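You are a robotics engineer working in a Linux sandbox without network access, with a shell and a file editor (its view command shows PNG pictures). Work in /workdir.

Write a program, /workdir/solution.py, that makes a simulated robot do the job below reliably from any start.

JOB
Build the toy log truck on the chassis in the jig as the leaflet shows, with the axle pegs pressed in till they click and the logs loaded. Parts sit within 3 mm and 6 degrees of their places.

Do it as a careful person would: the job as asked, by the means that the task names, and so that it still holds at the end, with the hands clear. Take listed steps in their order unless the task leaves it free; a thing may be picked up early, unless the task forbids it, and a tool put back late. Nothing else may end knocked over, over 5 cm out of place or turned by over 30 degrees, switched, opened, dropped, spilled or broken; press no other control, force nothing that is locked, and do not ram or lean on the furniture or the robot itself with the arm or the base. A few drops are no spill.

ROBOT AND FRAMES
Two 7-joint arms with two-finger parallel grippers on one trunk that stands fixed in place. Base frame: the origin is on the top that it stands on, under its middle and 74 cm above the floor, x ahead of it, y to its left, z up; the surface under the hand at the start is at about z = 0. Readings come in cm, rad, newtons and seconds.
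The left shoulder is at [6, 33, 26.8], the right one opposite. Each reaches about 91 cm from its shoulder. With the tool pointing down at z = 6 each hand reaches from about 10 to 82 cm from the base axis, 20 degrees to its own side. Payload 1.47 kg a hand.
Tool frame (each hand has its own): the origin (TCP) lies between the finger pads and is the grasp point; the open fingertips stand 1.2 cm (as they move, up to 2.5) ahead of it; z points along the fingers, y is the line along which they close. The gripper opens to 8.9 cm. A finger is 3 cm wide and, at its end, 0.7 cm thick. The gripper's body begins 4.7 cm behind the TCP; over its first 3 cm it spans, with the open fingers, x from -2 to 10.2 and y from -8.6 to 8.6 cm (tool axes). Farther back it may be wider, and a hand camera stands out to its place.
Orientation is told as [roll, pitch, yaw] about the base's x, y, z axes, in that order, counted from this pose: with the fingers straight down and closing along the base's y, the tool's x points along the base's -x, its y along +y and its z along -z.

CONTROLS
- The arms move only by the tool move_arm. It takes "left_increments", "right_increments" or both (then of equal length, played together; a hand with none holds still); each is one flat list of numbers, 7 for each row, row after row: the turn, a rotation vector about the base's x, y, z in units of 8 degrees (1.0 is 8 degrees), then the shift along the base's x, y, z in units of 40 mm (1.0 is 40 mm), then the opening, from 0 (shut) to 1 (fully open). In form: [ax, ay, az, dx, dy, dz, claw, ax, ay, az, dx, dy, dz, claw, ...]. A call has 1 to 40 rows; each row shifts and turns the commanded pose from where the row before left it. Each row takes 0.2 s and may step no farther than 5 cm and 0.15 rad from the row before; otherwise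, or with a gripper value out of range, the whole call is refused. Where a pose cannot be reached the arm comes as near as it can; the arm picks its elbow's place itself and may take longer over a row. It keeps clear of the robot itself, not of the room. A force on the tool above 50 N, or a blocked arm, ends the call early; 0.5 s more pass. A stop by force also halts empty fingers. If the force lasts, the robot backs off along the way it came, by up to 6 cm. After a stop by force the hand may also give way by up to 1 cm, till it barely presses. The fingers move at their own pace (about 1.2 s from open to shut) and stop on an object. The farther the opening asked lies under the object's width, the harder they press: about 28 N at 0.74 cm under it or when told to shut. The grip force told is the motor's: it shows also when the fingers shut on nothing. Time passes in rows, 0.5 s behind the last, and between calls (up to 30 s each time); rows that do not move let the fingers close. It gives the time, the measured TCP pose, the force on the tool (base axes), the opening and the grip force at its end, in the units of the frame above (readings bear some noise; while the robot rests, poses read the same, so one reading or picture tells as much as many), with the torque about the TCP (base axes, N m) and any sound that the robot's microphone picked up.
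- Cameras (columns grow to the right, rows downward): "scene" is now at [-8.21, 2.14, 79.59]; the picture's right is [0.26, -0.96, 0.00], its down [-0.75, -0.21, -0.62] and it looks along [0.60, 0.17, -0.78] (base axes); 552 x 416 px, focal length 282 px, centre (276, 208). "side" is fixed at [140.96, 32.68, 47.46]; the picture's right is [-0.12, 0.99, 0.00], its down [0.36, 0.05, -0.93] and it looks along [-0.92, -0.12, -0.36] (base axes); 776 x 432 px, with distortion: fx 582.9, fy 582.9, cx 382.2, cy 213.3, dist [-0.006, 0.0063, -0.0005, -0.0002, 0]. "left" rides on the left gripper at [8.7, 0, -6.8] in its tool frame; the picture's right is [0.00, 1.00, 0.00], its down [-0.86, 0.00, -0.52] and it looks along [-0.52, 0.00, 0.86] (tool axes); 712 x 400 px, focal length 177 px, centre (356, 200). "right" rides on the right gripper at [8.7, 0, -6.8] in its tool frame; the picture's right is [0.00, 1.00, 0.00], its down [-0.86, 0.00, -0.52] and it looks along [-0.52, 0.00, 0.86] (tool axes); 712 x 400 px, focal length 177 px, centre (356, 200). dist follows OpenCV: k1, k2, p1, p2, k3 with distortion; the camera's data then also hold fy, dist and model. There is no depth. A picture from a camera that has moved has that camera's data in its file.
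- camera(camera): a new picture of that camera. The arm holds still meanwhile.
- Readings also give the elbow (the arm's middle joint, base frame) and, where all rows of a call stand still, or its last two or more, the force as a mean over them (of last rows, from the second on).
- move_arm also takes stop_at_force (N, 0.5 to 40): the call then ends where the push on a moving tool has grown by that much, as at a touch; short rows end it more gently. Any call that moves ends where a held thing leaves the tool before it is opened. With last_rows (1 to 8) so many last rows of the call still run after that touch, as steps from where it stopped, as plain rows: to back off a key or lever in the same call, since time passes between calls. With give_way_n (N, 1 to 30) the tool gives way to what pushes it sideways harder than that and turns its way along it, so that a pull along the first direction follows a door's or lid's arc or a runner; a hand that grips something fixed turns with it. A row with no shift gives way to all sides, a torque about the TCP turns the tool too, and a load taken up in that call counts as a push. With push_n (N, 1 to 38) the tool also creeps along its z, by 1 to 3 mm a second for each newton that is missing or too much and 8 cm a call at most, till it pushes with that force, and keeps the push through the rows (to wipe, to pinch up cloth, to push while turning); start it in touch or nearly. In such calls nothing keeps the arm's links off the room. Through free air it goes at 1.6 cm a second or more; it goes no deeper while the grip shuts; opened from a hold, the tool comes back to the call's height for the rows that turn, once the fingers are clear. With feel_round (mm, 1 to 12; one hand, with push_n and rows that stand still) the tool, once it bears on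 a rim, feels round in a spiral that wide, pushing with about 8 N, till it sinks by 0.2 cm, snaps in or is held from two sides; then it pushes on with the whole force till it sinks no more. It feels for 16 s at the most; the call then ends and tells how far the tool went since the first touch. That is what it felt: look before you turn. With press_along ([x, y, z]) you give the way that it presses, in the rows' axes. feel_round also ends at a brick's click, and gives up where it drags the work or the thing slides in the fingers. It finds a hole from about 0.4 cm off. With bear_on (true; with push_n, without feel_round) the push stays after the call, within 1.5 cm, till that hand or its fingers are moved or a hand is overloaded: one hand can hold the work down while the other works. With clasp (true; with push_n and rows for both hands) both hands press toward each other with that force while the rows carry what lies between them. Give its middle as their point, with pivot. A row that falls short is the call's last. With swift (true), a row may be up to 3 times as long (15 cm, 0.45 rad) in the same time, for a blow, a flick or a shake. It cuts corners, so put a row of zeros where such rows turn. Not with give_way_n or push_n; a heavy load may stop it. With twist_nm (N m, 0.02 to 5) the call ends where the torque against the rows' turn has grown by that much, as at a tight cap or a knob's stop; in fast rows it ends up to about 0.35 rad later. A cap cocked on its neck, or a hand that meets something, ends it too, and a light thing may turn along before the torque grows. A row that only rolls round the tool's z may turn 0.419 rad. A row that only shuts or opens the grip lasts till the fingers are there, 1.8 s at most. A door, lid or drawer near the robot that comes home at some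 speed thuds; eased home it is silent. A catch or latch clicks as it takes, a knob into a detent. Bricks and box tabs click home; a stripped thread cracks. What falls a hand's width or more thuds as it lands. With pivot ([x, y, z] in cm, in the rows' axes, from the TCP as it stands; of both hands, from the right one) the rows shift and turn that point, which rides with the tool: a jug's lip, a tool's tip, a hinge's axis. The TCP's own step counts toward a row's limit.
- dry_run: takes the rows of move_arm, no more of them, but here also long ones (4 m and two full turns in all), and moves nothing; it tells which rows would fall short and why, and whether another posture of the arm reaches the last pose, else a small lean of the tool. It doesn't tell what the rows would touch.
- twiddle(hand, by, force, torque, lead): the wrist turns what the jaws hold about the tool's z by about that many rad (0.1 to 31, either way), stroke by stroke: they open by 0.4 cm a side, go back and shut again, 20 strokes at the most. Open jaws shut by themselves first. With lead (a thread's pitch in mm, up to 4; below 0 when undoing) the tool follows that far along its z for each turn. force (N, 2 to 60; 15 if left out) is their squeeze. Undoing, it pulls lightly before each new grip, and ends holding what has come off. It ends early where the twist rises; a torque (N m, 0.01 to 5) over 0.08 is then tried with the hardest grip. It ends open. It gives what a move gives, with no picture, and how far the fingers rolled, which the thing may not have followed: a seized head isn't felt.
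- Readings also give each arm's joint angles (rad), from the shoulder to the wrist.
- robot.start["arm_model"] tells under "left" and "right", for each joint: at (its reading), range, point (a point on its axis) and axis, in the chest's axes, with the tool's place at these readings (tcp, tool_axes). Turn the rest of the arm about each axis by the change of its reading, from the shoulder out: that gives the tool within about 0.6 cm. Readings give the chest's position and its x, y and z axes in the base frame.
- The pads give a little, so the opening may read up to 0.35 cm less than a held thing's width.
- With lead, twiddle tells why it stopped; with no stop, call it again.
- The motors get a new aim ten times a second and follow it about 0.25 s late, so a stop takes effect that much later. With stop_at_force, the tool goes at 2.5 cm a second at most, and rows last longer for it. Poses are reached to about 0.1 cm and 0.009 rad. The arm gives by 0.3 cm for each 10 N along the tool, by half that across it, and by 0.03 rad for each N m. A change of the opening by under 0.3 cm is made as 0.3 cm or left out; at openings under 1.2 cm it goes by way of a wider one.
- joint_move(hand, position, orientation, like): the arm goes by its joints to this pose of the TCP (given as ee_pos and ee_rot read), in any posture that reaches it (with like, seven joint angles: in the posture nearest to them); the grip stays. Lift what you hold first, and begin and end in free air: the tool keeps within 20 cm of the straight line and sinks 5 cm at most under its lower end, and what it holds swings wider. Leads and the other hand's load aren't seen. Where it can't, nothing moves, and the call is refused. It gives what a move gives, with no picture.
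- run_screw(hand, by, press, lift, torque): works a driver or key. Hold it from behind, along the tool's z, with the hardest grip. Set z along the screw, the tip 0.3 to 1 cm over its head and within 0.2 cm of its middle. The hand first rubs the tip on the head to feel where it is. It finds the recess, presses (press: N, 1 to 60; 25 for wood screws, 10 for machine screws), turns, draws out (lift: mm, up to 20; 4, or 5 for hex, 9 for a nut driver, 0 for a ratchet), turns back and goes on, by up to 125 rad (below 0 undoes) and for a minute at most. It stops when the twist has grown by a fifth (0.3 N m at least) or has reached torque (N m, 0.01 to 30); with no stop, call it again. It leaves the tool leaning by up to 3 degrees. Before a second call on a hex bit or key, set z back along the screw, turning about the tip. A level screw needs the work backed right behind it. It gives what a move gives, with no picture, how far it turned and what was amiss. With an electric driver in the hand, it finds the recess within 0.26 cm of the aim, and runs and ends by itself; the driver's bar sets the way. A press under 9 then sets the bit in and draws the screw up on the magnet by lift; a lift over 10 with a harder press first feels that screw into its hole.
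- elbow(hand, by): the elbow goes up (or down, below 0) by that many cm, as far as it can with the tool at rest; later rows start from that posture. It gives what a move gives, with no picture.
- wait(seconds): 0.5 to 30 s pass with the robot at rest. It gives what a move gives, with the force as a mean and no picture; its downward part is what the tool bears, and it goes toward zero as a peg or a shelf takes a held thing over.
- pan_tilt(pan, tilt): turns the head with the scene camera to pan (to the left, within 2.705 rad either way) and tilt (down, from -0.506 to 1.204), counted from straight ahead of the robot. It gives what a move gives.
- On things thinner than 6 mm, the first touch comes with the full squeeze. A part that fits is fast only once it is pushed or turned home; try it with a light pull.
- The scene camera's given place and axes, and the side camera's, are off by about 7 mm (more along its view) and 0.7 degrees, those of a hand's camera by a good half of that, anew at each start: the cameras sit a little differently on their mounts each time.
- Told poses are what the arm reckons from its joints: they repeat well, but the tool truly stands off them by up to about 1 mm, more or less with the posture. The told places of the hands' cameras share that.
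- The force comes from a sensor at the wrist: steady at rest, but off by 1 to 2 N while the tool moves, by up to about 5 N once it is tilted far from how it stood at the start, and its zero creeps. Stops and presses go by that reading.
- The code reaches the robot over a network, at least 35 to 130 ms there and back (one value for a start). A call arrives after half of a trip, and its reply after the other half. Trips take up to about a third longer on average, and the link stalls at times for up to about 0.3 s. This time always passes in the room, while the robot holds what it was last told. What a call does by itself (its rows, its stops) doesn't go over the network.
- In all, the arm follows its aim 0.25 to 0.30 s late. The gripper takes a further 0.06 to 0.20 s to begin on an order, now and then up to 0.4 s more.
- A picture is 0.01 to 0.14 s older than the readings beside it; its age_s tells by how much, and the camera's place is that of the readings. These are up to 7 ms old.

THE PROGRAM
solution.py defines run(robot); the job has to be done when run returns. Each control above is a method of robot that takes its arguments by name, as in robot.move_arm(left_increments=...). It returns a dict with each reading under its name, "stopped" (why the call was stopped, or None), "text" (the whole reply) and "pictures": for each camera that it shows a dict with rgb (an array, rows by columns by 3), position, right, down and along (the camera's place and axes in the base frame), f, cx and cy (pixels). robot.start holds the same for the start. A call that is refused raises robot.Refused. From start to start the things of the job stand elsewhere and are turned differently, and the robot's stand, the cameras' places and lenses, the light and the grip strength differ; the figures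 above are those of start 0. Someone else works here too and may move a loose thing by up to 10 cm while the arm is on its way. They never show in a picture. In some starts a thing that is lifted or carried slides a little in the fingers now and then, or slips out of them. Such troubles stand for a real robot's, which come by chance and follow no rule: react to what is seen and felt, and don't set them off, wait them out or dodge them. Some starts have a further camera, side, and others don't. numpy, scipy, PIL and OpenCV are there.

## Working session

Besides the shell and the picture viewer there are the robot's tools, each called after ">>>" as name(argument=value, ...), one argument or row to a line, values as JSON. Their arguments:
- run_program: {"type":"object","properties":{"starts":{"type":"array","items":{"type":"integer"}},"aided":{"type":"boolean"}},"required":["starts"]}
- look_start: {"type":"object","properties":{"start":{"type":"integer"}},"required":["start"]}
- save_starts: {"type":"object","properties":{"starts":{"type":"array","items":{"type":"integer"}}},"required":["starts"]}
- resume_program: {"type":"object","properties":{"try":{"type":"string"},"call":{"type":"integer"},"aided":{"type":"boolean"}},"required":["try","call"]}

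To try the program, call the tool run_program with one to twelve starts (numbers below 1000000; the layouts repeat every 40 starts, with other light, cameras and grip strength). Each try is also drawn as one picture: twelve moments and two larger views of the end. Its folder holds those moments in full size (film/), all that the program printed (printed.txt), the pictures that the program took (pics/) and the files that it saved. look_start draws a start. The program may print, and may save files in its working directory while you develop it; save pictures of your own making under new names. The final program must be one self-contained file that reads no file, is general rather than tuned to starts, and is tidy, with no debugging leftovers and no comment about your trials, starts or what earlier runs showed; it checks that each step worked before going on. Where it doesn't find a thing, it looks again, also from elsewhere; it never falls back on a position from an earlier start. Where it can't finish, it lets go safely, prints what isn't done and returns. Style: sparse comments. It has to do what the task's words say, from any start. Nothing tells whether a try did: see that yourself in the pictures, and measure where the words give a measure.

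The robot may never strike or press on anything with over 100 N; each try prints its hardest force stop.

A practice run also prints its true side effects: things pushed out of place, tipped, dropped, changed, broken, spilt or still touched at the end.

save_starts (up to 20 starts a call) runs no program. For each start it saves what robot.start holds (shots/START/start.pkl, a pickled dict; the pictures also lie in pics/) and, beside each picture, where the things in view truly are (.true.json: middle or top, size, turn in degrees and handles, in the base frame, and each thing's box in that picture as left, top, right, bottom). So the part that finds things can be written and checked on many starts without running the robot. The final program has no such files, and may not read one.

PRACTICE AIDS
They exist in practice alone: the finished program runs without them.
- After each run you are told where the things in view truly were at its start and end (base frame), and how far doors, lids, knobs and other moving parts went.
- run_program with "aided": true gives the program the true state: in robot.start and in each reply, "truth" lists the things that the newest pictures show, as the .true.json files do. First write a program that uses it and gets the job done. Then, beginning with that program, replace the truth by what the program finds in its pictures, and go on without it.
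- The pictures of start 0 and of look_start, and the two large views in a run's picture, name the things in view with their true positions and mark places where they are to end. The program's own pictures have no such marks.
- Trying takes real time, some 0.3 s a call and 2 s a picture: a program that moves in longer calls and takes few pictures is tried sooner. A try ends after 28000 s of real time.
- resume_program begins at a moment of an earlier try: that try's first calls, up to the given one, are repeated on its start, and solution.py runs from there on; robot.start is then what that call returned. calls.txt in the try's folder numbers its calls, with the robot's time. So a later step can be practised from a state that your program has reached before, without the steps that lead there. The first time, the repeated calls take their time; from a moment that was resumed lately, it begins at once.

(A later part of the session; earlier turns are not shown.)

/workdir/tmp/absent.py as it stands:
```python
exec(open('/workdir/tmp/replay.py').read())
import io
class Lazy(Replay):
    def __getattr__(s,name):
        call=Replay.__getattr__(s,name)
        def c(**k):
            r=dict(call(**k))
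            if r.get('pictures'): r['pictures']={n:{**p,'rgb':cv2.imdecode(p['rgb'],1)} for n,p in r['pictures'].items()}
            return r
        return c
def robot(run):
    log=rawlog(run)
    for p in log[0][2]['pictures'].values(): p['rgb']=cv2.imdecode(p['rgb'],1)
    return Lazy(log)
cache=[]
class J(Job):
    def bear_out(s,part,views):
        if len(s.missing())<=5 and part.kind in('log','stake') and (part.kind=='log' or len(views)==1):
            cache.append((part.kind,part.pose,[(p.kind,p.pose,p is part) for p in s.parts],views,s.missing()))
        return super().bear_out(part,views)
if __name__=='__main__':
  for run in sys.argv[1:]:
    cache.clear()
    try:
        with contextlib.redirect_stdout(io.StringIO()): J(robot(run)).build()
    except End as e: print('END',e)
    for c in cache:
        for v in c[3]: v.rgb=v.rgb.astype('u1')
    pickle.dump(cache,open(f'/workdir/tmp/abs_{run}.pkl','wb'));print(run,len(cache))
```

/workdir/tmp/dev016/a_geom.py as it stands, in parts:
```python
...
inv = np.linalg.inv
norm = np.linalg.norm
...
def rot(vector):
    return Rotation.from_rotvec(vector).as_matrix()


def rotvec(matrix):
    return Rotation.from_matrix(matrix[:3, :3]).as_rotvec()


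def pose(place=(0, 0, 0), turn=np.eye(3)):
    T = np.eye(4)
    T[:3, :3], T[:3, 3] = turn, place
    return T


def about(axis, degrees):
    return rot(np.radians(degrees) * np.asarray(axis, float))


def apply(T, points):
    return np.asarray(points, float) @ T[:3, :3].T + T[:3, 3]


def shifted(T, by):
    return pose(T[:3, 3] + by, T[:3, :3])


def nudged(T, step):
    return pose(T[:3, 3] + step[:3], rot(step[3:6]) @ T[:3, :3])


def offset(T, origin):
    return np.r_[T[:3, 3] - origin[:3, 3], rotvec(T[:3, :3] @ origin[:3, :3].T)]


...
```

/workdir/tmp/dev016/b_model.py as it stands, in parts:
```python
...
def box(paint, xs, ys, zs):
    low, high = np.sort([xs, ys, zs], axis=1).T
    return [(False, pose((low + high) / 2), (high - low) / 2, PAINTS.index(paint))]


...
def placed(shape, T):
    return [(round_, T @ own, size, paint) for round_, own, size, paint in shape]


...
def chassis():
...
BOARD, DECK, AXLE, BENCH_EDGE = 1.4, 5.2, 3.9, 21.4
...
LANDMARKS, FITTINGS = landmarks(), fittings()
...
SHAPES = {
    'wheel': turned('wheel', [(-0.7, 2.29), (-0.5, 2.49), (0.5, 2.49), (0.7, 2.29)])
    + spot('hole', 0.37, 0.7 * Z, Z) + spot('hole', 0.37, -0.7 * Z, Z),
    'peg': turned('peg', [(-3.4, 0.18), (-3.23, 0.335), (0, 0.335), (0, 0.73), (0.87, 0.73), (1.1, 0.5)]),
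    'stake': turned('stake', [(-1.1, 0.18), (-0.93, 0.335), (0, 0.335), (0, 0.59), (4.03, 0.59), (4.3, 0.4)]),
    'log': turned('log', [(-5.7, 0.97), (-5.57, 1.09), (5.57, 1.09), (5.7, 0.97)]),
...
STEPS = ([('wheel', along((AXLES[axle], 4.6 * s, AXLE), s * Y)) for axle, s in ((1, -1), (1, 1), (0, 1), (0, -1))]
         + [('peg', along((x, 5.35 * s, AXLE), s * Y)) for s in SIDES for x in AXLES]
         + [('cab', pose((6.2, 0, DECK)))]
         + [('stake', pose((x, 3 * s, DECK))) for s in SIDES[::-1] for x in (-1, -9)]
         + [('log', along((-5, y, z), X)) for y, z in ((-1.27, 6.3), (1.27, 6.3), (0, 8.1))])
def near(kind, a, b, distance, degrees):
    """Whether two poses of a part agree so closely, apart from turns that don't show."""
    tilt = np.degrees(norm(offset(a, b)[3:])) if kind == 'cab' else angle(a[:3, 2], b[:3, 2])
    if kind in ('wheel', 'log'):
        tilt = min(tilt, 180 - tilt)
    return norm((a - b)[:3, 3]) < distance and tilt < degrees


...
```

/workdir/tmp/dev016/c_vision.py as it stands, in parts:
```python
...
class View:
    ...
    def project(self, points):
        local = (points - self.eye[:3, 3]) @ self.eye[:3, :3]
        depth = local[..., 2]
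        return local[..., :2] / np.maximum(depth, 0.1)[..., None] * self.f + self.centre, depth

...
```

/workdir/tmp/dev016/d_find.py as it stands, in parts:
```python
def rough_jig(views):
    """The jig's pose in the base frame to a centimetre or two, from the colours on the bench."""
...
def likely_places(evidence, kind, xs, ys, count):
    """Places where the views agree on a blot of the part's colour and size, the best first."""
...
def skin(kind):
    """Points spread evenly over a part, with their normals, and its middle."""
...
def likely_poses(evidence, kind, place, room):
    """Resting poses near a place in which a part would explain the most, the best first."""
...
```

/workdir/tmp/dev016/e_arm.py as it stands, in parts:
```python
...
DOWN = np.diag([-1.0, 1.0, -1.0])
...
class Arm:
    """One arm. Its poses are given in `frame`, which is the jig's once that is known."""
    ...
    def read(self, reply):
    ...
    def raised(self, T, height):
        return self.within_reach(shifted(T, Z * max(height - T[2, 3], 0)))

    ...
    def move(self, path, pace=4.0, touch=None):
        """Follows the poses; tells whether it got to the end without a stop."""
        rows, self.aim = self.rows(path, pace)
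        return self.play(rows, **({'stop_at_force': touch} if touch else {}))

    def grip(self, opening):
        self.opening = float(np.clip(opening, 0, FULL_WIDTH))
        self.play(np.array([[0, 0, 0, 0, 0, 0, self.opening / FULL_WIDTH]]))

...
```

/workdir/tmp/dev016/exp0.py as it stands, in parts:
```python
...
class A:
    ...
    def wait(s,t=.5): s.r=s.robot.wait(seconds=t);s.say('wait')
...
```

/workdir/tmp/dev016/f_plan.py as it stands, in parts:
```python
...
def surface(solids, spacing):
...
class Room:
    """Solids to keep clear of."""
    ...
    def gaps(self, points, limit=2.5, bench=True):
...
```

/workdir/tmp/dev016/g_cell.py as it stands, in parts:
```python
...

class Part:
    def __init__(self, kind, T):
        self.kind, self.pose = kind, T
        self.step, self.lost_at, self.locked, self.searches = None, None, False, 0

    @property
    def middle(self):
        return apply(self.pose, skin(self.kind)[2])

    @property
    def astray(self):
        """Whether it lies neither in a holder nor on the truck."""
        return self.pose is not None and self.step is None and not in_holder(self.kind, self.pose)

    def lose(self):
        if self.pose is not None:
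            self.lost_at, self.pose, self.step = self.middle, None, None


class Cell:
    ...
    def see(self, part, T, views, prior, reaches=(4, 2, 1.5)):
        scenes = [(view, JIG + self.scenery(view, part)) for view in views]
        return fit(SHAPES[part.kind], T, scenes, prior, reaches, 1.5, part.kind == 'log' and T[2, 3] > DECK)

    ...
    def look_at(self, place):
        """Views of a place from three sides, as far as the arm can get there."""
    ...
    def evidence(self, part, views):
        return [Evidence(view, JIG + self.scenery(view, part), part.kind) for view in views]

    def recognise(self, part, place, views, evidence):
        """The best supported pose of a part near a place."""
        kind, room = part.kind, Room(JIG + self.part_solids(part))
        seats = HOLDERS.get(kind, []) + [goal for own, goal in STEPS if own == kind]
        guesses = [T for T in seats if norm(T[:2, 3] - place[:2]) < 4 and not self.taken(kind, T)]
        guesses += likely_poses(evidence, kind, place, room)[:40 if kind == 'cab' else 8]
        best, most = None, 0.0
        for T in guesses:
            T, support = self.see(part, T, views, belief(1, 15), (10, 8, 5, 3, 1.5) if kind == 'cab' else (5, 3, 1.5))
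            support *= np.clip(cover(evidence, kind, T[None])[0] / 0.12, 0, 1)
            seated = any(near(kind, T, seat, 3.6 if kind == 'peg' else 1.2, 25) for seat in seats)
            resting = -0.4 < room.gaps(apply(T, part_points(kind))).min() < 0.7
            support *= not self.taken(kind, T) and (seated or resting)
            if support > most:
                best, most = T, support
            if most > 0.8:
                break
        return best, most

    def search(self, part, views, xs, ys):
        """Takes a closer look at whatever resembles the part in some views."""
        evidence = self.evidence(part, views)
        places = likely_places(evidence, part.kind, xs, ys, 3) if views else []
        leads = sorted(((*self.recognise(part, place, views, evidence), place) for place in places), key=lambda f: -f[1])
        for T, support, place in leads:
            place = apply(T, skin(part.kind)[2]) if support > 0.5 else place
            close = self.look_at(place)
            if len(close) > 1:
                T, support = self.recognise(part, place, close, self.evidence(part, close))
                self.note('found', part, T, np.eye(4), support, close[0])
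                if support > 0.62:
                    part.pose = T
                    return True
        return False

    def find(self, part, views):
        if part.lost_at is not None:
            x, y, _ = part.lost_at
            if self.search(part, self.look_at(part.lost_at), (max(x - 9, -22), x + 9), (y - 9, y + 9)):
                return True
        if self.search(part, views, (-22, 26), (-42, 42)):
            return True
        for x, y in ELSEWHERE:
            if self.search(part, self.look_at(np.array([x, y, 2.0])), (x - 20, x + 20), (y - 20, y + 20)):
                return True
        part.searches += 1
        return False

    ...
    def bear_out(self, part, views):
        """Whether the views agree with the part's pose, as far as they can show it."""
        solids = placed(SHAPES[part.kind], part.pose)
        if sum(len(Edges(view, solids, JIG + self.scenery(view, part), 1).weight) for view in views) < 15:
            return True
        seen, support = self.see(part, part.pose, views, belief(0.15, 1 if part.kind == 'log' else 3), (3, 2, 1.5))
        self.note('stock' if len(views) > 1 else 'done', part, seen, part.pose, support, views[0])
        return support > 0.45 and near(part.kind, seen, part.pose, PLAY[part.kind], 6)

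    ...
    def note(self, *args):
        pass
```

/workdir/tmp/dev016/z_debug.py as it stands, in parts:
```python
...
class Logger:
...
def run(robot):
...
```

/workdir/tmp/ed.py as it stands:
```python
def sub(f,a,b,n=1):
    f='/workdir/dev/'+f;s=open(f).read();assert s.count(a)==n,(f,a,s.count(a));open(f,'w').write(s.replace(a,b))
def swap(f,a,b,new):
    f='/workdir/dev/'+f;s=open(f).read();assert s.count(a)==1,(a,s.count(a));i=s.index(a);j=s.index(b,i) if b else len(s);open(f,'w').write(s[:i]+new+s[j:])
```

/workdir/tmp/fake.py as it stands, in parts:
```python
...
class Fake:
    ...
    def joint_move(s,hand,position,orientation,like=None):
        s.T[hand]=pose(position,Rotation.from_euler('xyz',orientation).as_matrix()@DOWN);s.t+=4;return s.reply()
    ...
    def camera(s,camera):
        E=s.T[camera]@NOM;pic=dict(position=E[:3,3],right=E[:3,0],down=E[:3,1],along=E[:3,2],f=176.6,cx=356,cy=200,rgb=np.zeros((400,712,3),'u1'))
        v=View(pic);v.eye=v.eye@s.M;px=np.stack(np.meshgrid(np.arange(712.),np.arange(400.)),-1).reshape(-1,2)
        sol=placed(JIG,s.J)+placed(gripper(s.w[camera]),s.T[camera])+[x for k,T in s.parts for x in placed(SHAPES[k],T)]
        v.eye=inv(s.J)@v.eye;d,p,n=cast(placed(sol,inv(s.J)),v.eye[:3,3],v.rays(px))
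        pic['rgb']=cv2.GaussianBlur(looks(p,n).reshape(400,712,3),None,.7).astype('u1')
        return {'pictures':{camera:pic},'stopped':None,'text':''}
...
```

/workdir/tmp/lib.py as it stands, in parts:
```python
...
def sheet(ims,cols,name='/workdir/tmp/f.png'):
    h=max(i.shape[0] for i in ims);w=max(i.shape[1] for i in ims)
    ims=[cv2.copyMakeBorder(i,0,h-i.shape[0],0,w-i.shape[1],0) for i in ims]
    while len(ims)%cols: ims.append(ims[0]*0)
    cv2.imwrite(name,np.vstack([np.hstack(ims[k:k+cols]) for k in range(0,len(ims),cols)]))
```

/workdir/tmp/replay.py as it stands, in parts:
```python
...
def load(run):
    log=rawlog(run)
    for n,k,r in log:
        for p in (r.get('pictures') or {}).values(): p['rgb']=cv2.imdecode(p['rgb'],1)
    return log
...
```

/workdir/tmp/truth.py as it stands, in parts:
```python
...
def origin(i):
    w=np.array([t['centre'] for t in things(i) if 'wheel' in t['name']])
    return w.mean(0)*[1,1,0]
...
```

```bash
cd /workdir && export OMP_NUM_THREADS=1 OPENBLAS_NUM_THREADS=1; rm tmp/abs_*.pkl; cat > tmp/e1.py <<'E'
exec(open('/workdir/tmp/ed.py').read())
sub('g_cell.py','''class Part:
''','''def faint(kind, T):
    """Whether it is a log on the truck, where it stands out little from the wood round it."""
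    return kind == 'log' and T[2, 3] > DECK


class Part:
''')
sub('g_cell.py',"1.5, part.kind == 'log' and T[2, 3] > DECK)","1.5, faint(part.kind, T))")
sub('g_cell.py','''        return support > 0.45 and near(''','''        enough = 0.34 if faint(part.kind, part.pose) and len(views) > 1 else 0.45
        return support > enough and near(''')
sub('g_cell.py','''    def recognise(self, part, place, views, evidence):''','''    def recognise(self, part, place, views, evidence, hints=()):''')
sub('g_cell.py','''        guesses += likely_poses(evidence, kind, place, room)[:40 if kind == 'cab' else 8]''','''        guesses += [*hints, *likely_poses(evidence, kind, place, room)[:40 if kind == 'cab' else 8]]''')
swap('g_cell.py','''        evidence = self.evidence(part, views)
        places =''','''    def find(self''','''        kind, evidence = part.kind, self.evidence(part, views)
        places = likely_places(evidence, kind, xs, ys, 3) if views else []
        leads = [(*self.recognise(part, place, views, evidence), place) for place in places]
        for T, support, place in sorted(leads, key=lambda lead: -lead[1]):
            place, hints = (apply(T, skin(kind)[2]), [T]) if support > 0.45 else (place, [])
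            close = self.look_at(place)
            if len(close) > 1:
                T, support = self.recognise(part, place, close, self.evidence(part, close), hints)
                self.note('found', part, T, np.eye(4), support, close[0])
                if support > 0.62 or support > 0.5 and (kind == 'cab' or faint(kind, T)):
                    part.pose = T
                    return True
        return False

''')
E
python3 tmp/e1.py; ./mk.sh; cat dev/z_exp.py; ls runs/012_start10 runs/013_start24; cat runs/013_start24/notes.txt | cut -c1-160 | head -30; ls runs/012_start10/pics | grep png | tr '\n' ' '; ls runs/013_start24/pics | grep png | tr '\n' ' '
```

```text
import pickle, time, traceback, os
np.set_printoptions(precision=2, suppress=True, linewidth=200)
class Logger:
    def __init__(s, robot):
        s.robot=robot; s.start=robot.start; s.Refused=robot.Refused; s.n=-1;s.f=open('log.pkl','wb');s.add(('start',{},s.pack(robot.start))); s.truth=robot.start.get('truth'); s.t=0
        s.out=open('notes.txt','w')
    def pack(s,r):
        r=dict(r)
        if r.get('pictures'): r['pictures']={k:{**v,'rgb':cv2.imencode('.png',np.array(v['rgb']))[1]} for k,v in r['pictures'].items()}
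        return r
    def say(s,*a): print(f'[{s.n} {s.t:.0f}s]',*a,file=s.out,flush=True)
    def __getattr__(s,name):
        def call(**k):
            try: r=getattr(s.robot,name)(**k)
            except s.Refused as e:
                s.add((name,k,{'refused':str(e)})); s.say('REFUSED',name,e); raise
            s.add((name,k,s.pack(r))); s.t=r.get('t',s.t)
            if r.get('truth'): s.truth=r['truth']
            if name!='camera':
                extra=[l for l in r['text'].split('\n') if l and not l.startswith(('left_','right_','chest','head pan','t:','left joints','stopped in row'))]
                extra=[l for l in extra if not l.startswith(('stops so far','right joints'))]
                if extra: s.say('TEXT',name,*extra)
                if r.get('stopped') and 'as much as was asked' not in r['stopped']: s.say('STOP',r['stopped'])
            return r
        return call
    def add(s,e): s.n+=1;pickle.dump(e,s.f);s.f.flush()
class Debug(Job):
    def note(s,tag,part,T,ref,value,view):
        r=s.robot;a=s.arm
        if T is None: return r.say(tag,f'{value:.2f}')
        d=offset(T,ref)
        if r.truth and part and view is not None:
            m=apply(T,skin(part.kind)[2]);own=[(apply(inv(s.jig),t['centre'])-m,t['tilt'],t['yaw']) for t in r.truth if part.kind in t['name'].replace('log truck','') and 'centre' in t]
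            if own: e,tilt,yaw=min(own,key=lambda o:norm(o[0]));tag+=f' <{e[0]:.2f} {e[1]:.2f} {e[2]:.2f} t{tilt:.0f} y{yaw-45:.0f}>'
        r.say(tag,part.kind if part else '-',d[:3],np.degrees(d[3:]).round(1),f'{value:.2f}',*(['F',a.force.round(1),'w',a.width] if view is None else ['jig',offset(inv(s.jig)@a.frame,np.eye(4))[:3],f'{view.support:.2f}']))
    def take(s,part,plan):
        start,grip,width=part.pose,plan.approach,plan.width;T=start@grip;st,bd,tw=s.arm.strain(T);pt=apply(inv(grip),plan.pinch)
        s.robot.say('TAKE',part.kind,start[:3,3],f'px {pt[0]:.2f} depth {finger_reach(width)-pt[2]:.2f} head {np.degrees(np.arctan2(T[1,0],T[0,0])):.0f} lean {np.degrees(np.arcsin(T[2,0])):.0f} roll {np.degrees(np.arcsin(T[2,1])):.0f} st {st:.2f} bend {bd:.2f} tw {np.degrees(tw):.0f} cost {plan.cost:.1f} w {width} room {plan.room}')
        super().take(part,plan)
    def calibrate(s,views):
        ok=super().calibrate(views)
        s.robot.say('JIG',s.jig[:3,3].round(2).tolist(),np.degrees(rotvec(s.jig)),'cam',s.arm.camera[:3,3],np.array([v.support for v in views]))
        return ok
    def overview(s):
        v=super().overview();s.robot.say('OVERVIEW',np.array([x.support for x in v]));return v
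def run(robot):
    r=Logger(robot);job=Debug(r);arm=job.arm
    r.wait(seconds=3);r.camera(camera='side');r.camera(camera='scene')
    job.park_other_arm();arm.grip(0)
    arm.move([pose((52,18,38),arm.pose[:3,:3])])
    arm.swing(pose((56,14,34),hand_axes(0,-25)))
    arm.move([pose((54,14,16),hand_axes(0,-25))],touch=15)
    r.camera(camera='side')
    for x in (46,42,38,34,30):
        arm.move([pose((x,14,16),hand_axes(0,-25))],1,touch=10);print(arm.pose[:3,3],arm.force)
    r.camera(camera='side')
    arm.move([pose((50,14,16),hand_axes(0,-25)),pose((50,14,33),hand_axes(0,-25))],touch=15)
    r.camera(camera='side');r.camera(camera='scene')
runs/012_start10:
calls.txt
film
film.png
log.pkl
notes.txt
pics
printed.txt
solution.py

runs/013_start24:
calls.txt
film
film.png
log.pkl
notes.txt
pics
printed.txt
solution.py
000_left.png 000_right.png 000_scene.png 000_side.png 005_scene.png 014_scene.png 000_left.png 000_right.png 000_scene.png 000_side.png 002_side.png 003_scene.png 012_side.png 020_side.png 023_side.png 024_scene.png 
```

```bash
cd /workdir && python3 - <<'E'
import cv2,numpy as np,glob
def c(f,x0,y0,x1,y1,w=640):
    im=cv2.imread(f)[y0:y1,x0:x1];im=cv2.resize(im,(w,int(w*(y1-y0)/(x1-x0))),interpolation=cv2.INTER_CUBIC);return cv2.copyMakeBorder(im,0,max(0,420-im.shape[0]),0,0,0)[:420]
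a=[c('shots/10/pics/000_right.png',0,0,712,400),c('shots/24/pics/000_right.png',0,0,712,400),c('shots/10/pics/000_side.png',270,130,570,320)]
b=[c('shots/24/pics/000_side.png',300,100,600,320),c('shots/24/pics/000_left.png',240,110,420,230),c('start0/pics/000_side.png',100,60,560,360)]
cv2.imwrite('tmp/f.png',np.vstack([np.hstack(a),np.hstack(b)]))
E
```

```text
(no output)
```

View /workdir/tmp/f.png

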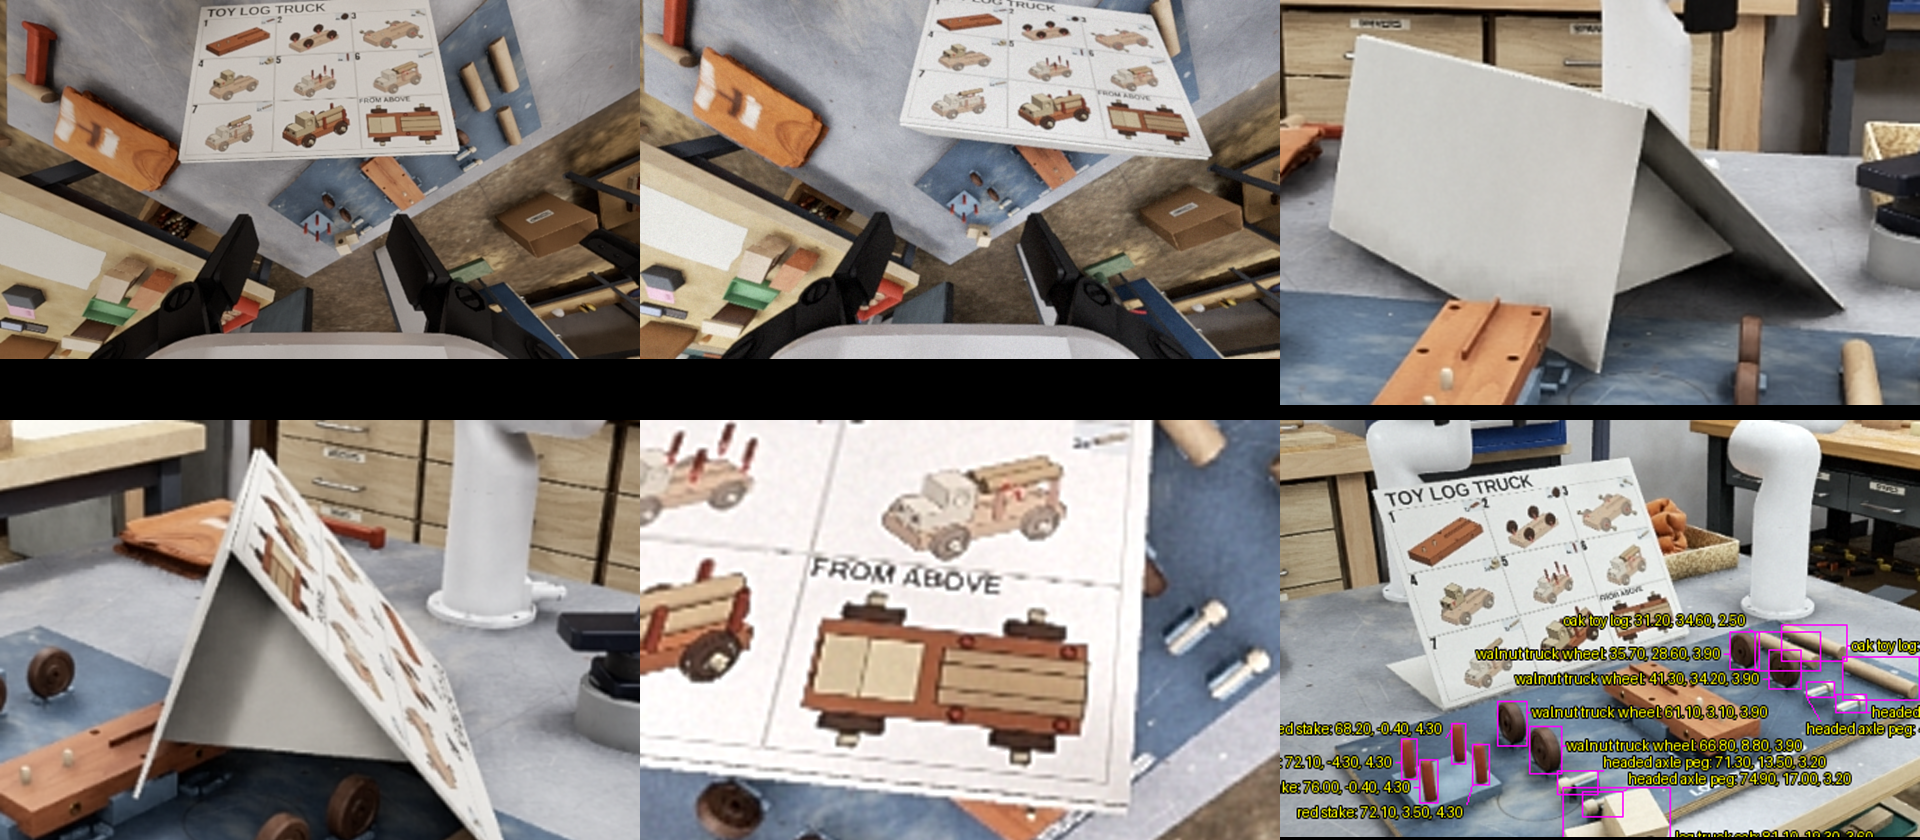

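>>> save_starts(
  starts=[50,90,130,170,64,104,144,184],
)

```text
shots/50: start.pkl, pics/000_scene.true.json, pics/000_right.true.json, pics/000_left.true.json, pics/000_side.true.json
shots/90: start.pkl, pics/000_scene.true.json, pics/000_right.true.json, pics/000_left.true.json, pics/000_side.true.json
shots/130: start.pkl, pics/000_scene.true.json, pics/000_right.true.json, pics/000_left.true.json, pics/000_side.true.json
shots/170: start.pkl, pics/000_scene.true.json, pics/000_right.true.json, pics/000_left.true.json, pics/000_side.true.json
shots/64: start.pkl, pics/000_scene.true.json, pics/000_right.true.json, pics/000_left.true.json, pics/000_side.true.json
shots/104: start.pkl, pics/000_scene.true.json, pics/000_right.true.json, pics/000_left.true.json, pics/000_side.true.json
shots/144: start.pkl, pics/000_scene.true.json, pics/000_right.true.json, pics/000_left.true.json, pics/000_side.true.json
shots/184: start.pkl, pics/000_scene.true.json, pics/000_right.true.json, pics/000_left.true.json, pics/000_side.true.json
```

```bash
cd /workdir
cat runs/012_start10/notes.txt | cut -c1-170 | head; cat runs/013_start24/printed.txt | head -8
```

```text
[45.78 14.04 15.86] [-0.1 -0.7 -0.2]
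[41.88 14.04 15.99] [ 1.  -0.6  0.6]
[37.86 14.   15.92] [ 0.7 -0.2  0. ]
[33.96 14.04 15.93] [ 3.  -1.9 -0.2]
[30.87 14.08 16.09] [ 2.  -0.1  0.1]
```

```bash
cd /workdir && python3 - <<'E'
import cv2,numpy as np,glob
rows=[]
for ids in ((50,90,130,170),(64,104,144,184)):
    rows.append(np.hstack([cv2.resize(cv2.imread(f'shots/{i}/pics/000_scene.png'),(440,332),interpolation=cv2.INTER_AREA) for i in ids]))
    rows.append(np.hstack([cv2.resize(cv2.imread(f'shots/{i}/pics/000_right.png'),(440,247),interpolation=cv2.INTER_AREA) for i in ids]))
cv2.imwrite('tmp/f.png',np.vstack(rows))
E
python3 - <<'E'
import pickle
for i in (10,50,90,24,64,104):
    s=pickle.load(open(f'/workdir/shots/{i}/start.pkl','rb'));print(i,s['left_ee_pos'],s['right_ee_pos'],s['right_ee_rot'],s['right_joint angles'],s['pictures']['scene']['position'])
m=s['arm_model']['right'];print({k:v for k,v in m.items()})
E
```

```text
10 [44.58, 24.36, 29.02] [35.3, -16.95, 36.17] [0.0, 0.0, 0.0] [1.066, -0.536, -0.407, 2.105, -0.204, 1.536, -2.423] [-8.41  1.21 79.11]
50 [43.99, 14.26, 29.63] [41.64, -20.16, 29.63] [0.0, 0.0, 0.0] [1.141, -0.447, -0.658, 2.176, -0.276, 1.335, -2.543] [-8.53  2.93 79.52]
90 [35.66, 16.09, 33.84] [36.21, -15.03, 37.14] [0.0, 0.0, -0.002] [1.061, -0.459, -0.391, 2.03, -0.169, 1.541, -2.428] [-8.51  1.23 79.  ]
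24 [32.18, 22.3, 37.2] [38.08, -9.04, 38.16] [-0.002, 0.0, 0.0] [0.81, -0.25, -0.14, 1.859, -0.035, 1.532, -2.468] [-8.48  1.78 79.15]
64 [33.81, 19.81, 36.85] [44.84, -11.57, 28.64] [0.0, 0.0, 0.0] [0.639, -0.119, -0.127, 2.002, -0.016, 1.257, -2.623] [-8.53  2.02 79.16]
104 [38.77, 25.3, 32.37] [38.3, -7.95, 33.93] [0.0, 0.0, 0.0] [0.775, -0.237, -0.101, 1.969, -0.024, 1.408, -2.461] [-8.55  2.03 79.15]
{'at': [0.7751, -0.23754, -0.10105, 1.9696, -0.02374, 1.40918, -2.46057], 'range': [[-3.05433, 3.05433], [-2.02458, 2.05949], [-3.05433, 3.05433], [-0.05236, 3.15905], [-3.05433, 3.05433], [-1.65806, 3.10669], [-3.05433, 3.05433]], 'point': [[6.0, -33.0, 0.0], [6.0, -33.0, 0.0], [1.08, -37.82, 28.48], [5.07, -34.65, 29.71], [32.43, -12.73, 31.82], [32.43, -12.73, 31.82], [38.33, -7.95, 22.11]], 'axis': [[0.0, 0.0, 1.0], [-0.6998, 0.7143, 0.0], [-0.168, -0.1646, 0.9719], [-0.6262, 0.7793, 0.0237], [0.7668, 0.6212, -0.1617], [-0.6294, 0.7771, 0.0003], [-0.0008, -0.0002, -1.0]], 'slides': [False, False, False, False, False, False, False], 'tcp': [38.31, -7.95, 7.13], 'tool_axes': [[-1.0, 0.0002, 0.0008], [0.0002, 1.0, -0.0002], [-0.0008, -0.0002, -1.0]]}
```

View /workdir/tmp/f.png

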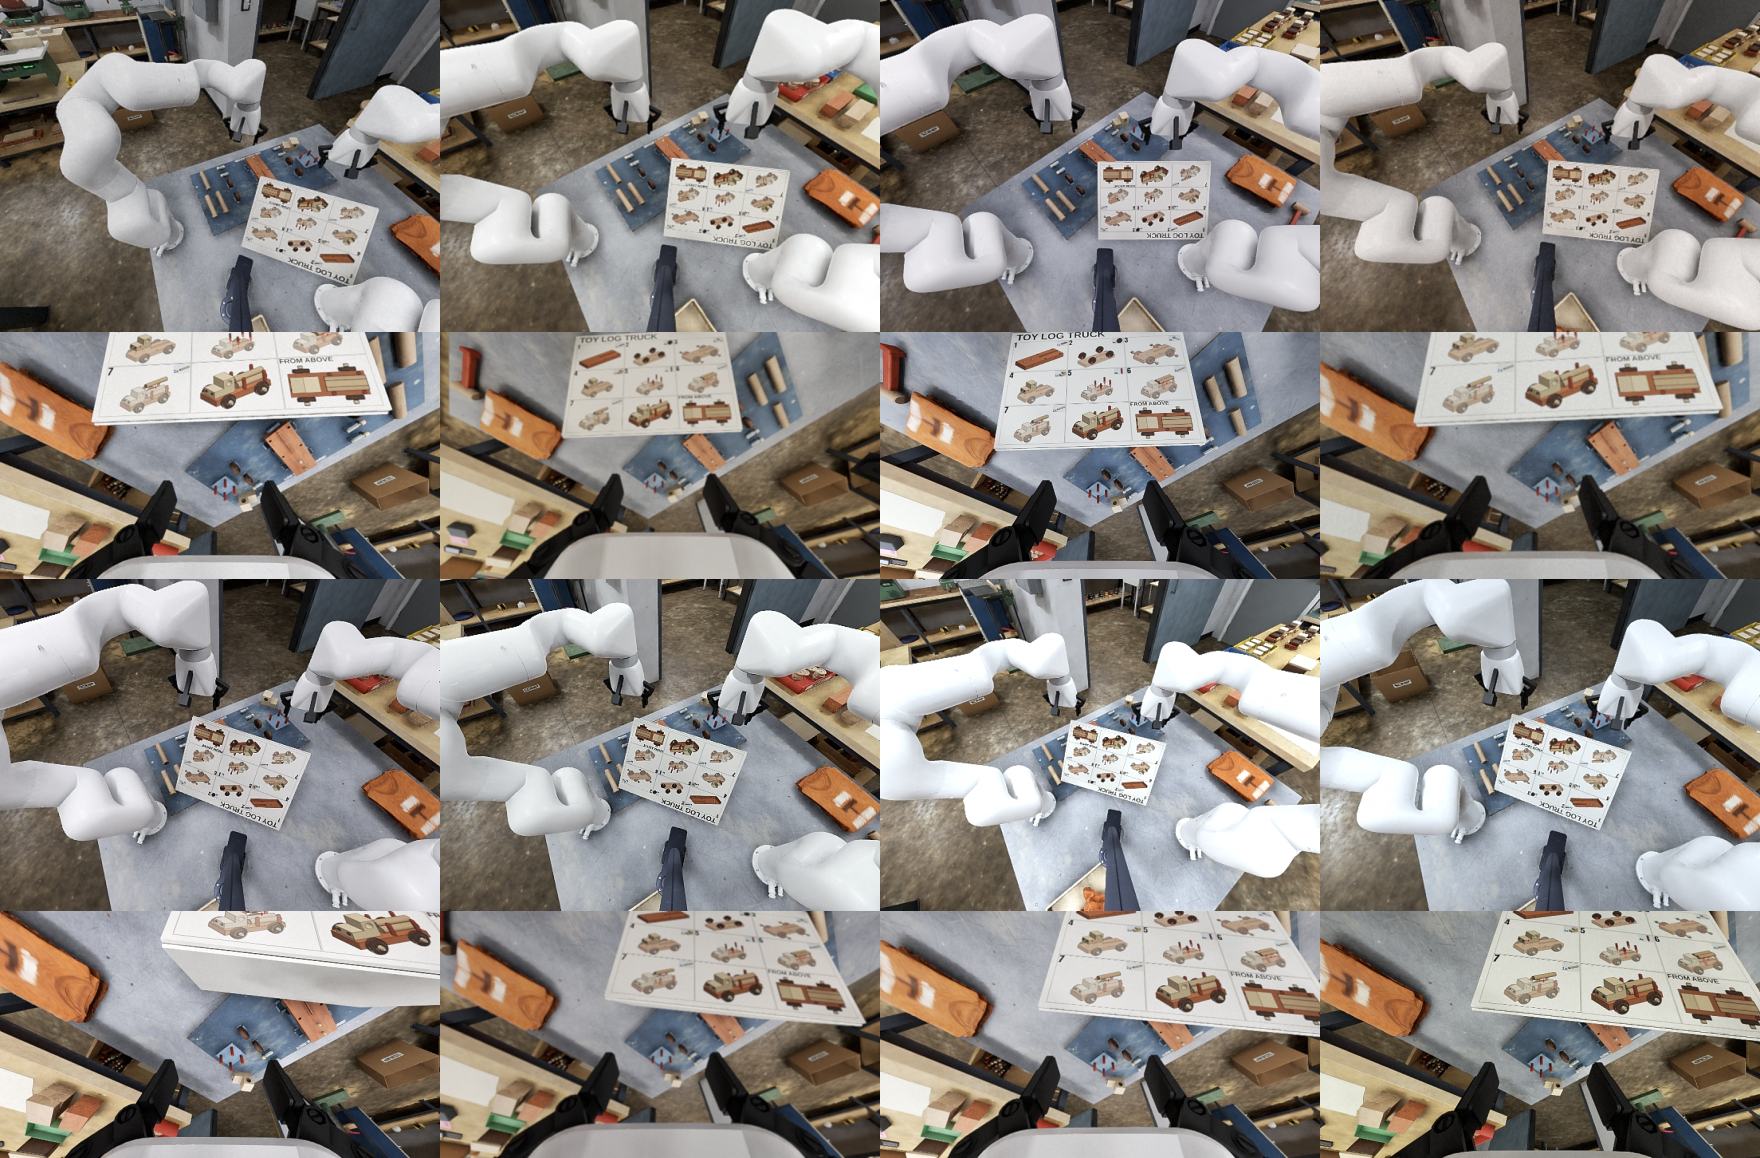

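```bash
cd /workdir && export OMP_NUM_THREADS=1 OPENBLAS_NUM_THREADS=1; cat > tmp/st0.py <<'E'
exec(open('/workdir/tmp/lib.py').read())
sys.path.insert(0,'/workdir/tmp');import truth
from scipy.optimize import least_squares
def start(i): return pickle.load(open(f'/workdir/shots/{i}/start.pkl','rb'))
def views(i,names=('scene','left','right','side')): s=start(i);return [View(s['pictures'][n]) for n in names if n in s['pictures']]
def corners(T,W=42,L=31,B=18.5,A=60):
    h=np.radians(A/2);ds=np.array([-np.sin(h),0,-np.cos(h)]);db=ds*(-1,1,1)
    return apply(T,[s*W/2*Y+d for d in (0*X,L*ds,B*db) for s in (-1,1)])  # ridge R,L; sheet R,L; base R,L
def lines(v,T,s=1,**k):
    im=cv2.resize(v.rgb[...,::-1].astype('u1'),None,fx=s,fy=s,interpolation=cv2.INTER_CUBIC);p=((v.project(corners(T,**k))[0]+.5)*s-.5)
    for a,b in ((0,1),(2,3),(4,5),(0,2),(1,3),(0,4),(1,5)): cv2.line(im,tuple((p[a]*16).astype(int)),tuple((p[b]*16).astype(int)),(0,0,255),1,cv2.LINE_AA,4)
    return im
E
cat > tmp/st1.py <<'E'
exec(open('/workdir/tmp/st0.py').read())
k=400/416;k2=400/432
# corner picks from the earlier contact sheets
P={10:{'scene':{1:(281/k,195/k),0:(410/k,207/k),3:(274/k,279/k)},
       'right':{0:(180*712/640,162*712/640),1:(458*712/640,153*712/640)},
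       'side':{0:(270+79*300/640,130+35*300/640),1:(270+367*300/640,130+106*300/640),4:(270+50*300/640,130+229*300/640),5:(270+320*300/640,130+373*300/640),3:(270+563*300/640,130+310*300/640)}},
   24:{'scene':{1:(222/k,160/k),0:(378/k,202/k),3:(202/k,263/k),2:(342/k,307/k)},
       'left':{0:(68,189),1:(378,218),2:(165,37),3:(387,61)},
       'right':{0:(260*712/640,125*712/640),1:(568*712/640,157*712/640)},
       'side':{0:(300+258*300/640,100+30*300/640),1:(300+228*300/640,100+122*300/640),5:(300+135*300/640,100+377*300/640),3:((1685-1242)/k2,286/k2)}}}
V={i:{n:View(p) for n,p in start(i)['pictures'].items()} for i in P}
T0=pose((38,0,20),about(Y,24))
def res(x):
    out=[]
    for j,i in enumerate(P):
        c=corners(nudged(T0,x[4+6*j:10+6*j]),*x[:4])
        for n,d in P[i].items():
            for q,px in d.items(): p,dep=V[i][n].project(c[q]);out+=list((p-px)*dep/V[i][n].f)
    return np.array(out)
r=least_squares(res,np.r_[42,31,18.5,60,np.zeros(12)],loss='soft_l1',f_scale=.7);print(r.x[:4],np.abs(r.fun).mean(),np.abs(r.fun).max())
ims=[];out={}
for j,i in enumerate(P):
    T=nudged(T0,r.x[4+6*j:10+6*j]);c=corners(T,*r.x[:4]);J=pose(truth.origin(i)+4*truth.U,about(Z,45));out[i]=T
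    print(i,T[:3,3],np.degrees(rotvec(T)));print(np.hstack([c,apply(inv(J),c)[:,:2]]).round(1))
pickle.dump(out,open('/workdir/tmp/stand.pkl','wb'))
E
python3 tmp/st1.py
```

```text
[42.199 30.504 19.5   59.213] 0.5857805938209945 9.551390103397459
10 [ 35.792 -17.88   20.343] [-0.341 19.067  2.309]
[[ 36.6 -39.   20.3 -40.2 -20.5]
 [ 34.9   3.2  20.4 -11.6  10.6]
 [ 13.8 -39.9   0.2 -57.1  -4.9]
 [ 12.    2.3   0.2 -28.5  26.1]
 [ 40.2 -38.8   1.2 -37.6 -22.9]
 [ 38.5   3.4   1.2  -9.    8.2]]
24 [36.786  3.933 23.975] [ 3.529 11.512 -4.503]
[[ 35.  -17.1  22.9 -30.8 -13.8]
 [ 38.6  24.9  25.1   1.4  13.4]
 [ 15.1 -14.2  -0.  -42.8   2.4]
 [ 18.6  27.8   2.2 -10.6  29.5]
 [ 41.1 -16.6   4.3 -26.2 -17.8]
 [ 44.6  25.4   6.6   6.    9.4]]
```

```bash
cd /workdir && export OMP_NUM_THREADS=1 OPENBLAS_NUM_THREADS=1; cat >> tmp/st1.py <<'E'
k=dict(zip('WLBA',r.x[:4]))
sheet([lines(V[i][n],out[i],1,**k)[:400,40:660] for i in P for n in ('scene','right','side')],3)
E
python3 tmp/st1.py >/dev/null
```

```text
(no output)
```

View /workdir/tmp/f.png

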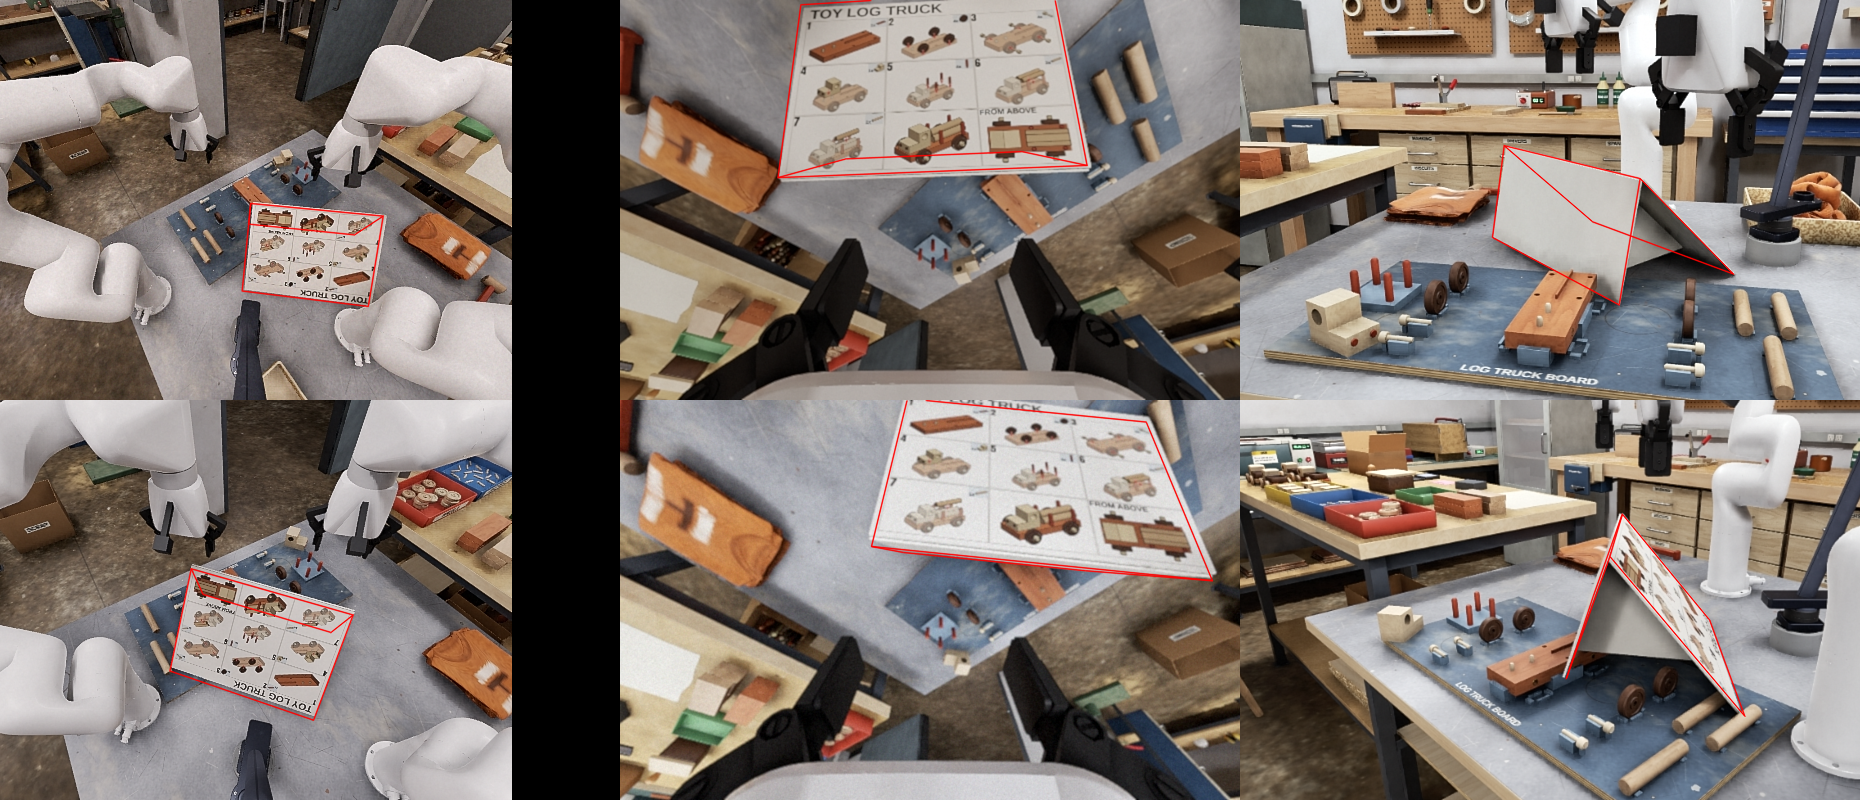

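```bash
cd /workdir && export OMP_NUM_THREADS=1 OPENBLAS_NUM_THREADS=1; cat > tmp/st2.py <<'E'
exec(open('/workdir/tmp/st0.py').read())
S=pickle.load(open('/workdir/tmp/stand.pkl','rb'));k=dict(W=42.2,L=30.5,B=19.5,A=60)
shape=placed(box('hand',(0,.3),(-21.1,21.1),(-30.5,0)),pose(turn=about(Y,30)))+placed(box('hand',(-.3,0),(-21.1,21.1),(-19.5,0)),pose(turn=about(Y,-30)))
pts=surface(shape,1.2);c=corners(np.eye(4),**k)
ref={'bbox':None,'com':pts.mean(0),'base':c[[0,1,4,5]].mean(0),'ridge':0*X}
R=about(Y,-30);q=pts@R;ref['bbox']=R@((q.min(0)+q.max(0))/2)
truck=Room(chassis()+FITTINGS[:2]+FITTINGS[20:22]*0+[s for kd,T in STEPS for s in placed(SHAPES[kd],T)]+box('jig',(-11.4,-10.5),(-2,2),(1.4,3.55)))
for i,T in S.items():
    T=inv(pose(truth.origin(i)+4*truth.U,about(Z,45)))@T;yaw0=np.degrees(np.arctan2(-T[0,1],T[1,1]));m=apply(T,ref['com']);best=[]
    for dy in (0,10,15,20,25,-15):
      b=[]
      for dx,dyy in itertools.product(np.arange(-9,4,.75),np.arange(-7,7,.75)):
        N=pose(turn=about(Z,yaw0+dy)@about(Y,19));N=shifted(N,(m-apply(N,ref['com']))*(1,1,0)+(dx,dyy,0));N=shifted(N,(1.4-apply(N,c[4])[2])*Z)
        d=[norm(apply(N,p)-apply(T,p)) for p in ref.values()]
        if d[1]<9 and truck.gaps(apply(N,pts),1.2,False).min()>.8: b.append((max(d[:2]),dx,dyy,np.round(d,1),round(np.degrees(norm(offset(N,T)[3:])))))
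      print(i,dy,min(b,key=lambda e:e[0]) if b else None)
E
timeout 550 python3 tmp/st2.py
```

```text
10 0 (np.float64(0.3150171325466493), np.float64(0.0), np.float64(-0.25), array([0.3, 0.3, 0.3, 0.3]), 0)
10 10 (np.float64(0.5774126304612465), np.float64(0.0), np.float64(0.5), array([0.6, 0.5, 1.8, 1.5]), 10)
10 15 (np.float64(0.9215399035299086), np.float64(0.75), np.float64(0.5), array([0.6, 0.9, 3. , 2.5]), 15)
10 20 (np.float64(0.9586525740553297), np.float64(0.75), np.float64(0.5), array([1. , 0.9, 3.6, 3. ]), 20)
10 25 (np.float64(1.264608948963241), np.float64(0.0), np.float64(1.25), array([1.2, 1.3, 4.6, 3.8]), 25)
10 -15 (np.float64(3.786244983833935), np.float64(-2.25), np.float64(2.75), array([3.8, 3.6, 4.1, 3.9]), 15)
24 0 (np.float64(6.486664607873292), np.float64(-3.0), np.float64(5.0), array([6.5, 6.4, 6.9, 5.8]), 8)
24 10 (np.float64(5.880156461382358), np.float64(-3.0), np.float64(4.25), array([5.9, 5.9, 6.7, 5.6]), 13)
24 15 (np.float64(5.713902159976093), np.float64(-3.75), np.float64(2.75), array([5.7, 5.4, 6.1, 5. ]), 17)
24 20 (np.float64(5.801780578736655), np.float64(-3.75), np.float64(2.75), array([5.8, 5.4, 6.4, 5.2]), 22)
24 25 (np.float64(5.880156461382358), np.float64(-3.0), np.float64(4.25), array([5.8, 5.9, 8. , 6.7]), 26)
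24 -15 (np.float64(8.864622489593119), np.float64(-5.25), np.float64(6.5), array([8.9, 8.8, 9.5, 8.1]), 17)
```

```bash
cd /workdir
python3 - <<'E'
s=open('/workdir/dev/z_debug.py').read()
s=s[:s.index('def run(robot)')]+'''def run(robot):
    r=Logger(robot);L=Arm(r,'left');A=Arm(r,'right')
    v=View(robot.start['pictures']['scene']);J=rough_jig([View(robot.start['pictures'][n]) for n in('scene','left','right')])[1]
    S=pose((35.8,-17.9,20.3),rot(np.radians((-.3,19.1,2.3)))) if J[1,3]<9 else pose((36.8,3.9,24),rot(np.radians((3.5,11.5,-4.5))))
    def st(t): print(t,A.pose[:3,3].round(1),np.round(A.joints,1),A.force.round(1),A.width,A.squeeze,A.stopped)
    def pics(*n):
        for c in n: r.camera(camera=c)
    L.move([L.raised(L.pose,42),pose((35,45,42),L.pose[:3,:3])])
    G=S@pose((0,-19.6,-1.6),np.column_stack([X,-Z,Y]))
    pre=shifted(G,-8*G[:3,2]);high=shifted(pre,12*Z)
    A.move([A.raised(A.pose,40),pose((*high[:2,3],40),A.pose[:3,:3])]);st('park')
    aim=high;turn=Rotation.from_matrix(aim[:3,:3]@DOWN).as_euler('xyz')
    A.read(r.joint_move(hand='right',position=aim[:3,3].tolist(),orientation=turn.tolist()));A.aim=aim;st('high')
    pics('right','scene')
    A.move([pre],touch=8);st('pre');pics('right','side')
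    A.move([G],touch=5);st('in');pics('right','side')
    A.grip(0);st('grip');pics('right','side')
    A.move([shifted(G,4*Z)],.6);st('lift');pics('right','side')
    up=shifted(G,(6,0,20));A.move([shifted(G,9*Z),up],1.5);st('up');pics('right','side')
    P=pose(A.shoulder);arc=[P@pose(turn=about(Z,-a))@inv(P)@up for a in range(5,101,5)]
    A.move(arc,1.5);st('aside');pics('right','side','scene')
    r.wait(seconds=30);pics('right')
    A.move(arc[::-1]+[up],1.5);st('back');pics('right','side')
    A.move([shifted(G,9*Z),shifted(G,2*Z)],1.5);A.move([G],touch=4);st('down');pics('right','side')
    A.grip(8.88);A.move([pre,high]);st('off');pics('side','scene')
'''
open('/workdir/dev/z_exp.py','w').write(s)
E
./mk.sh z_exp
```

```text
(no output)
```

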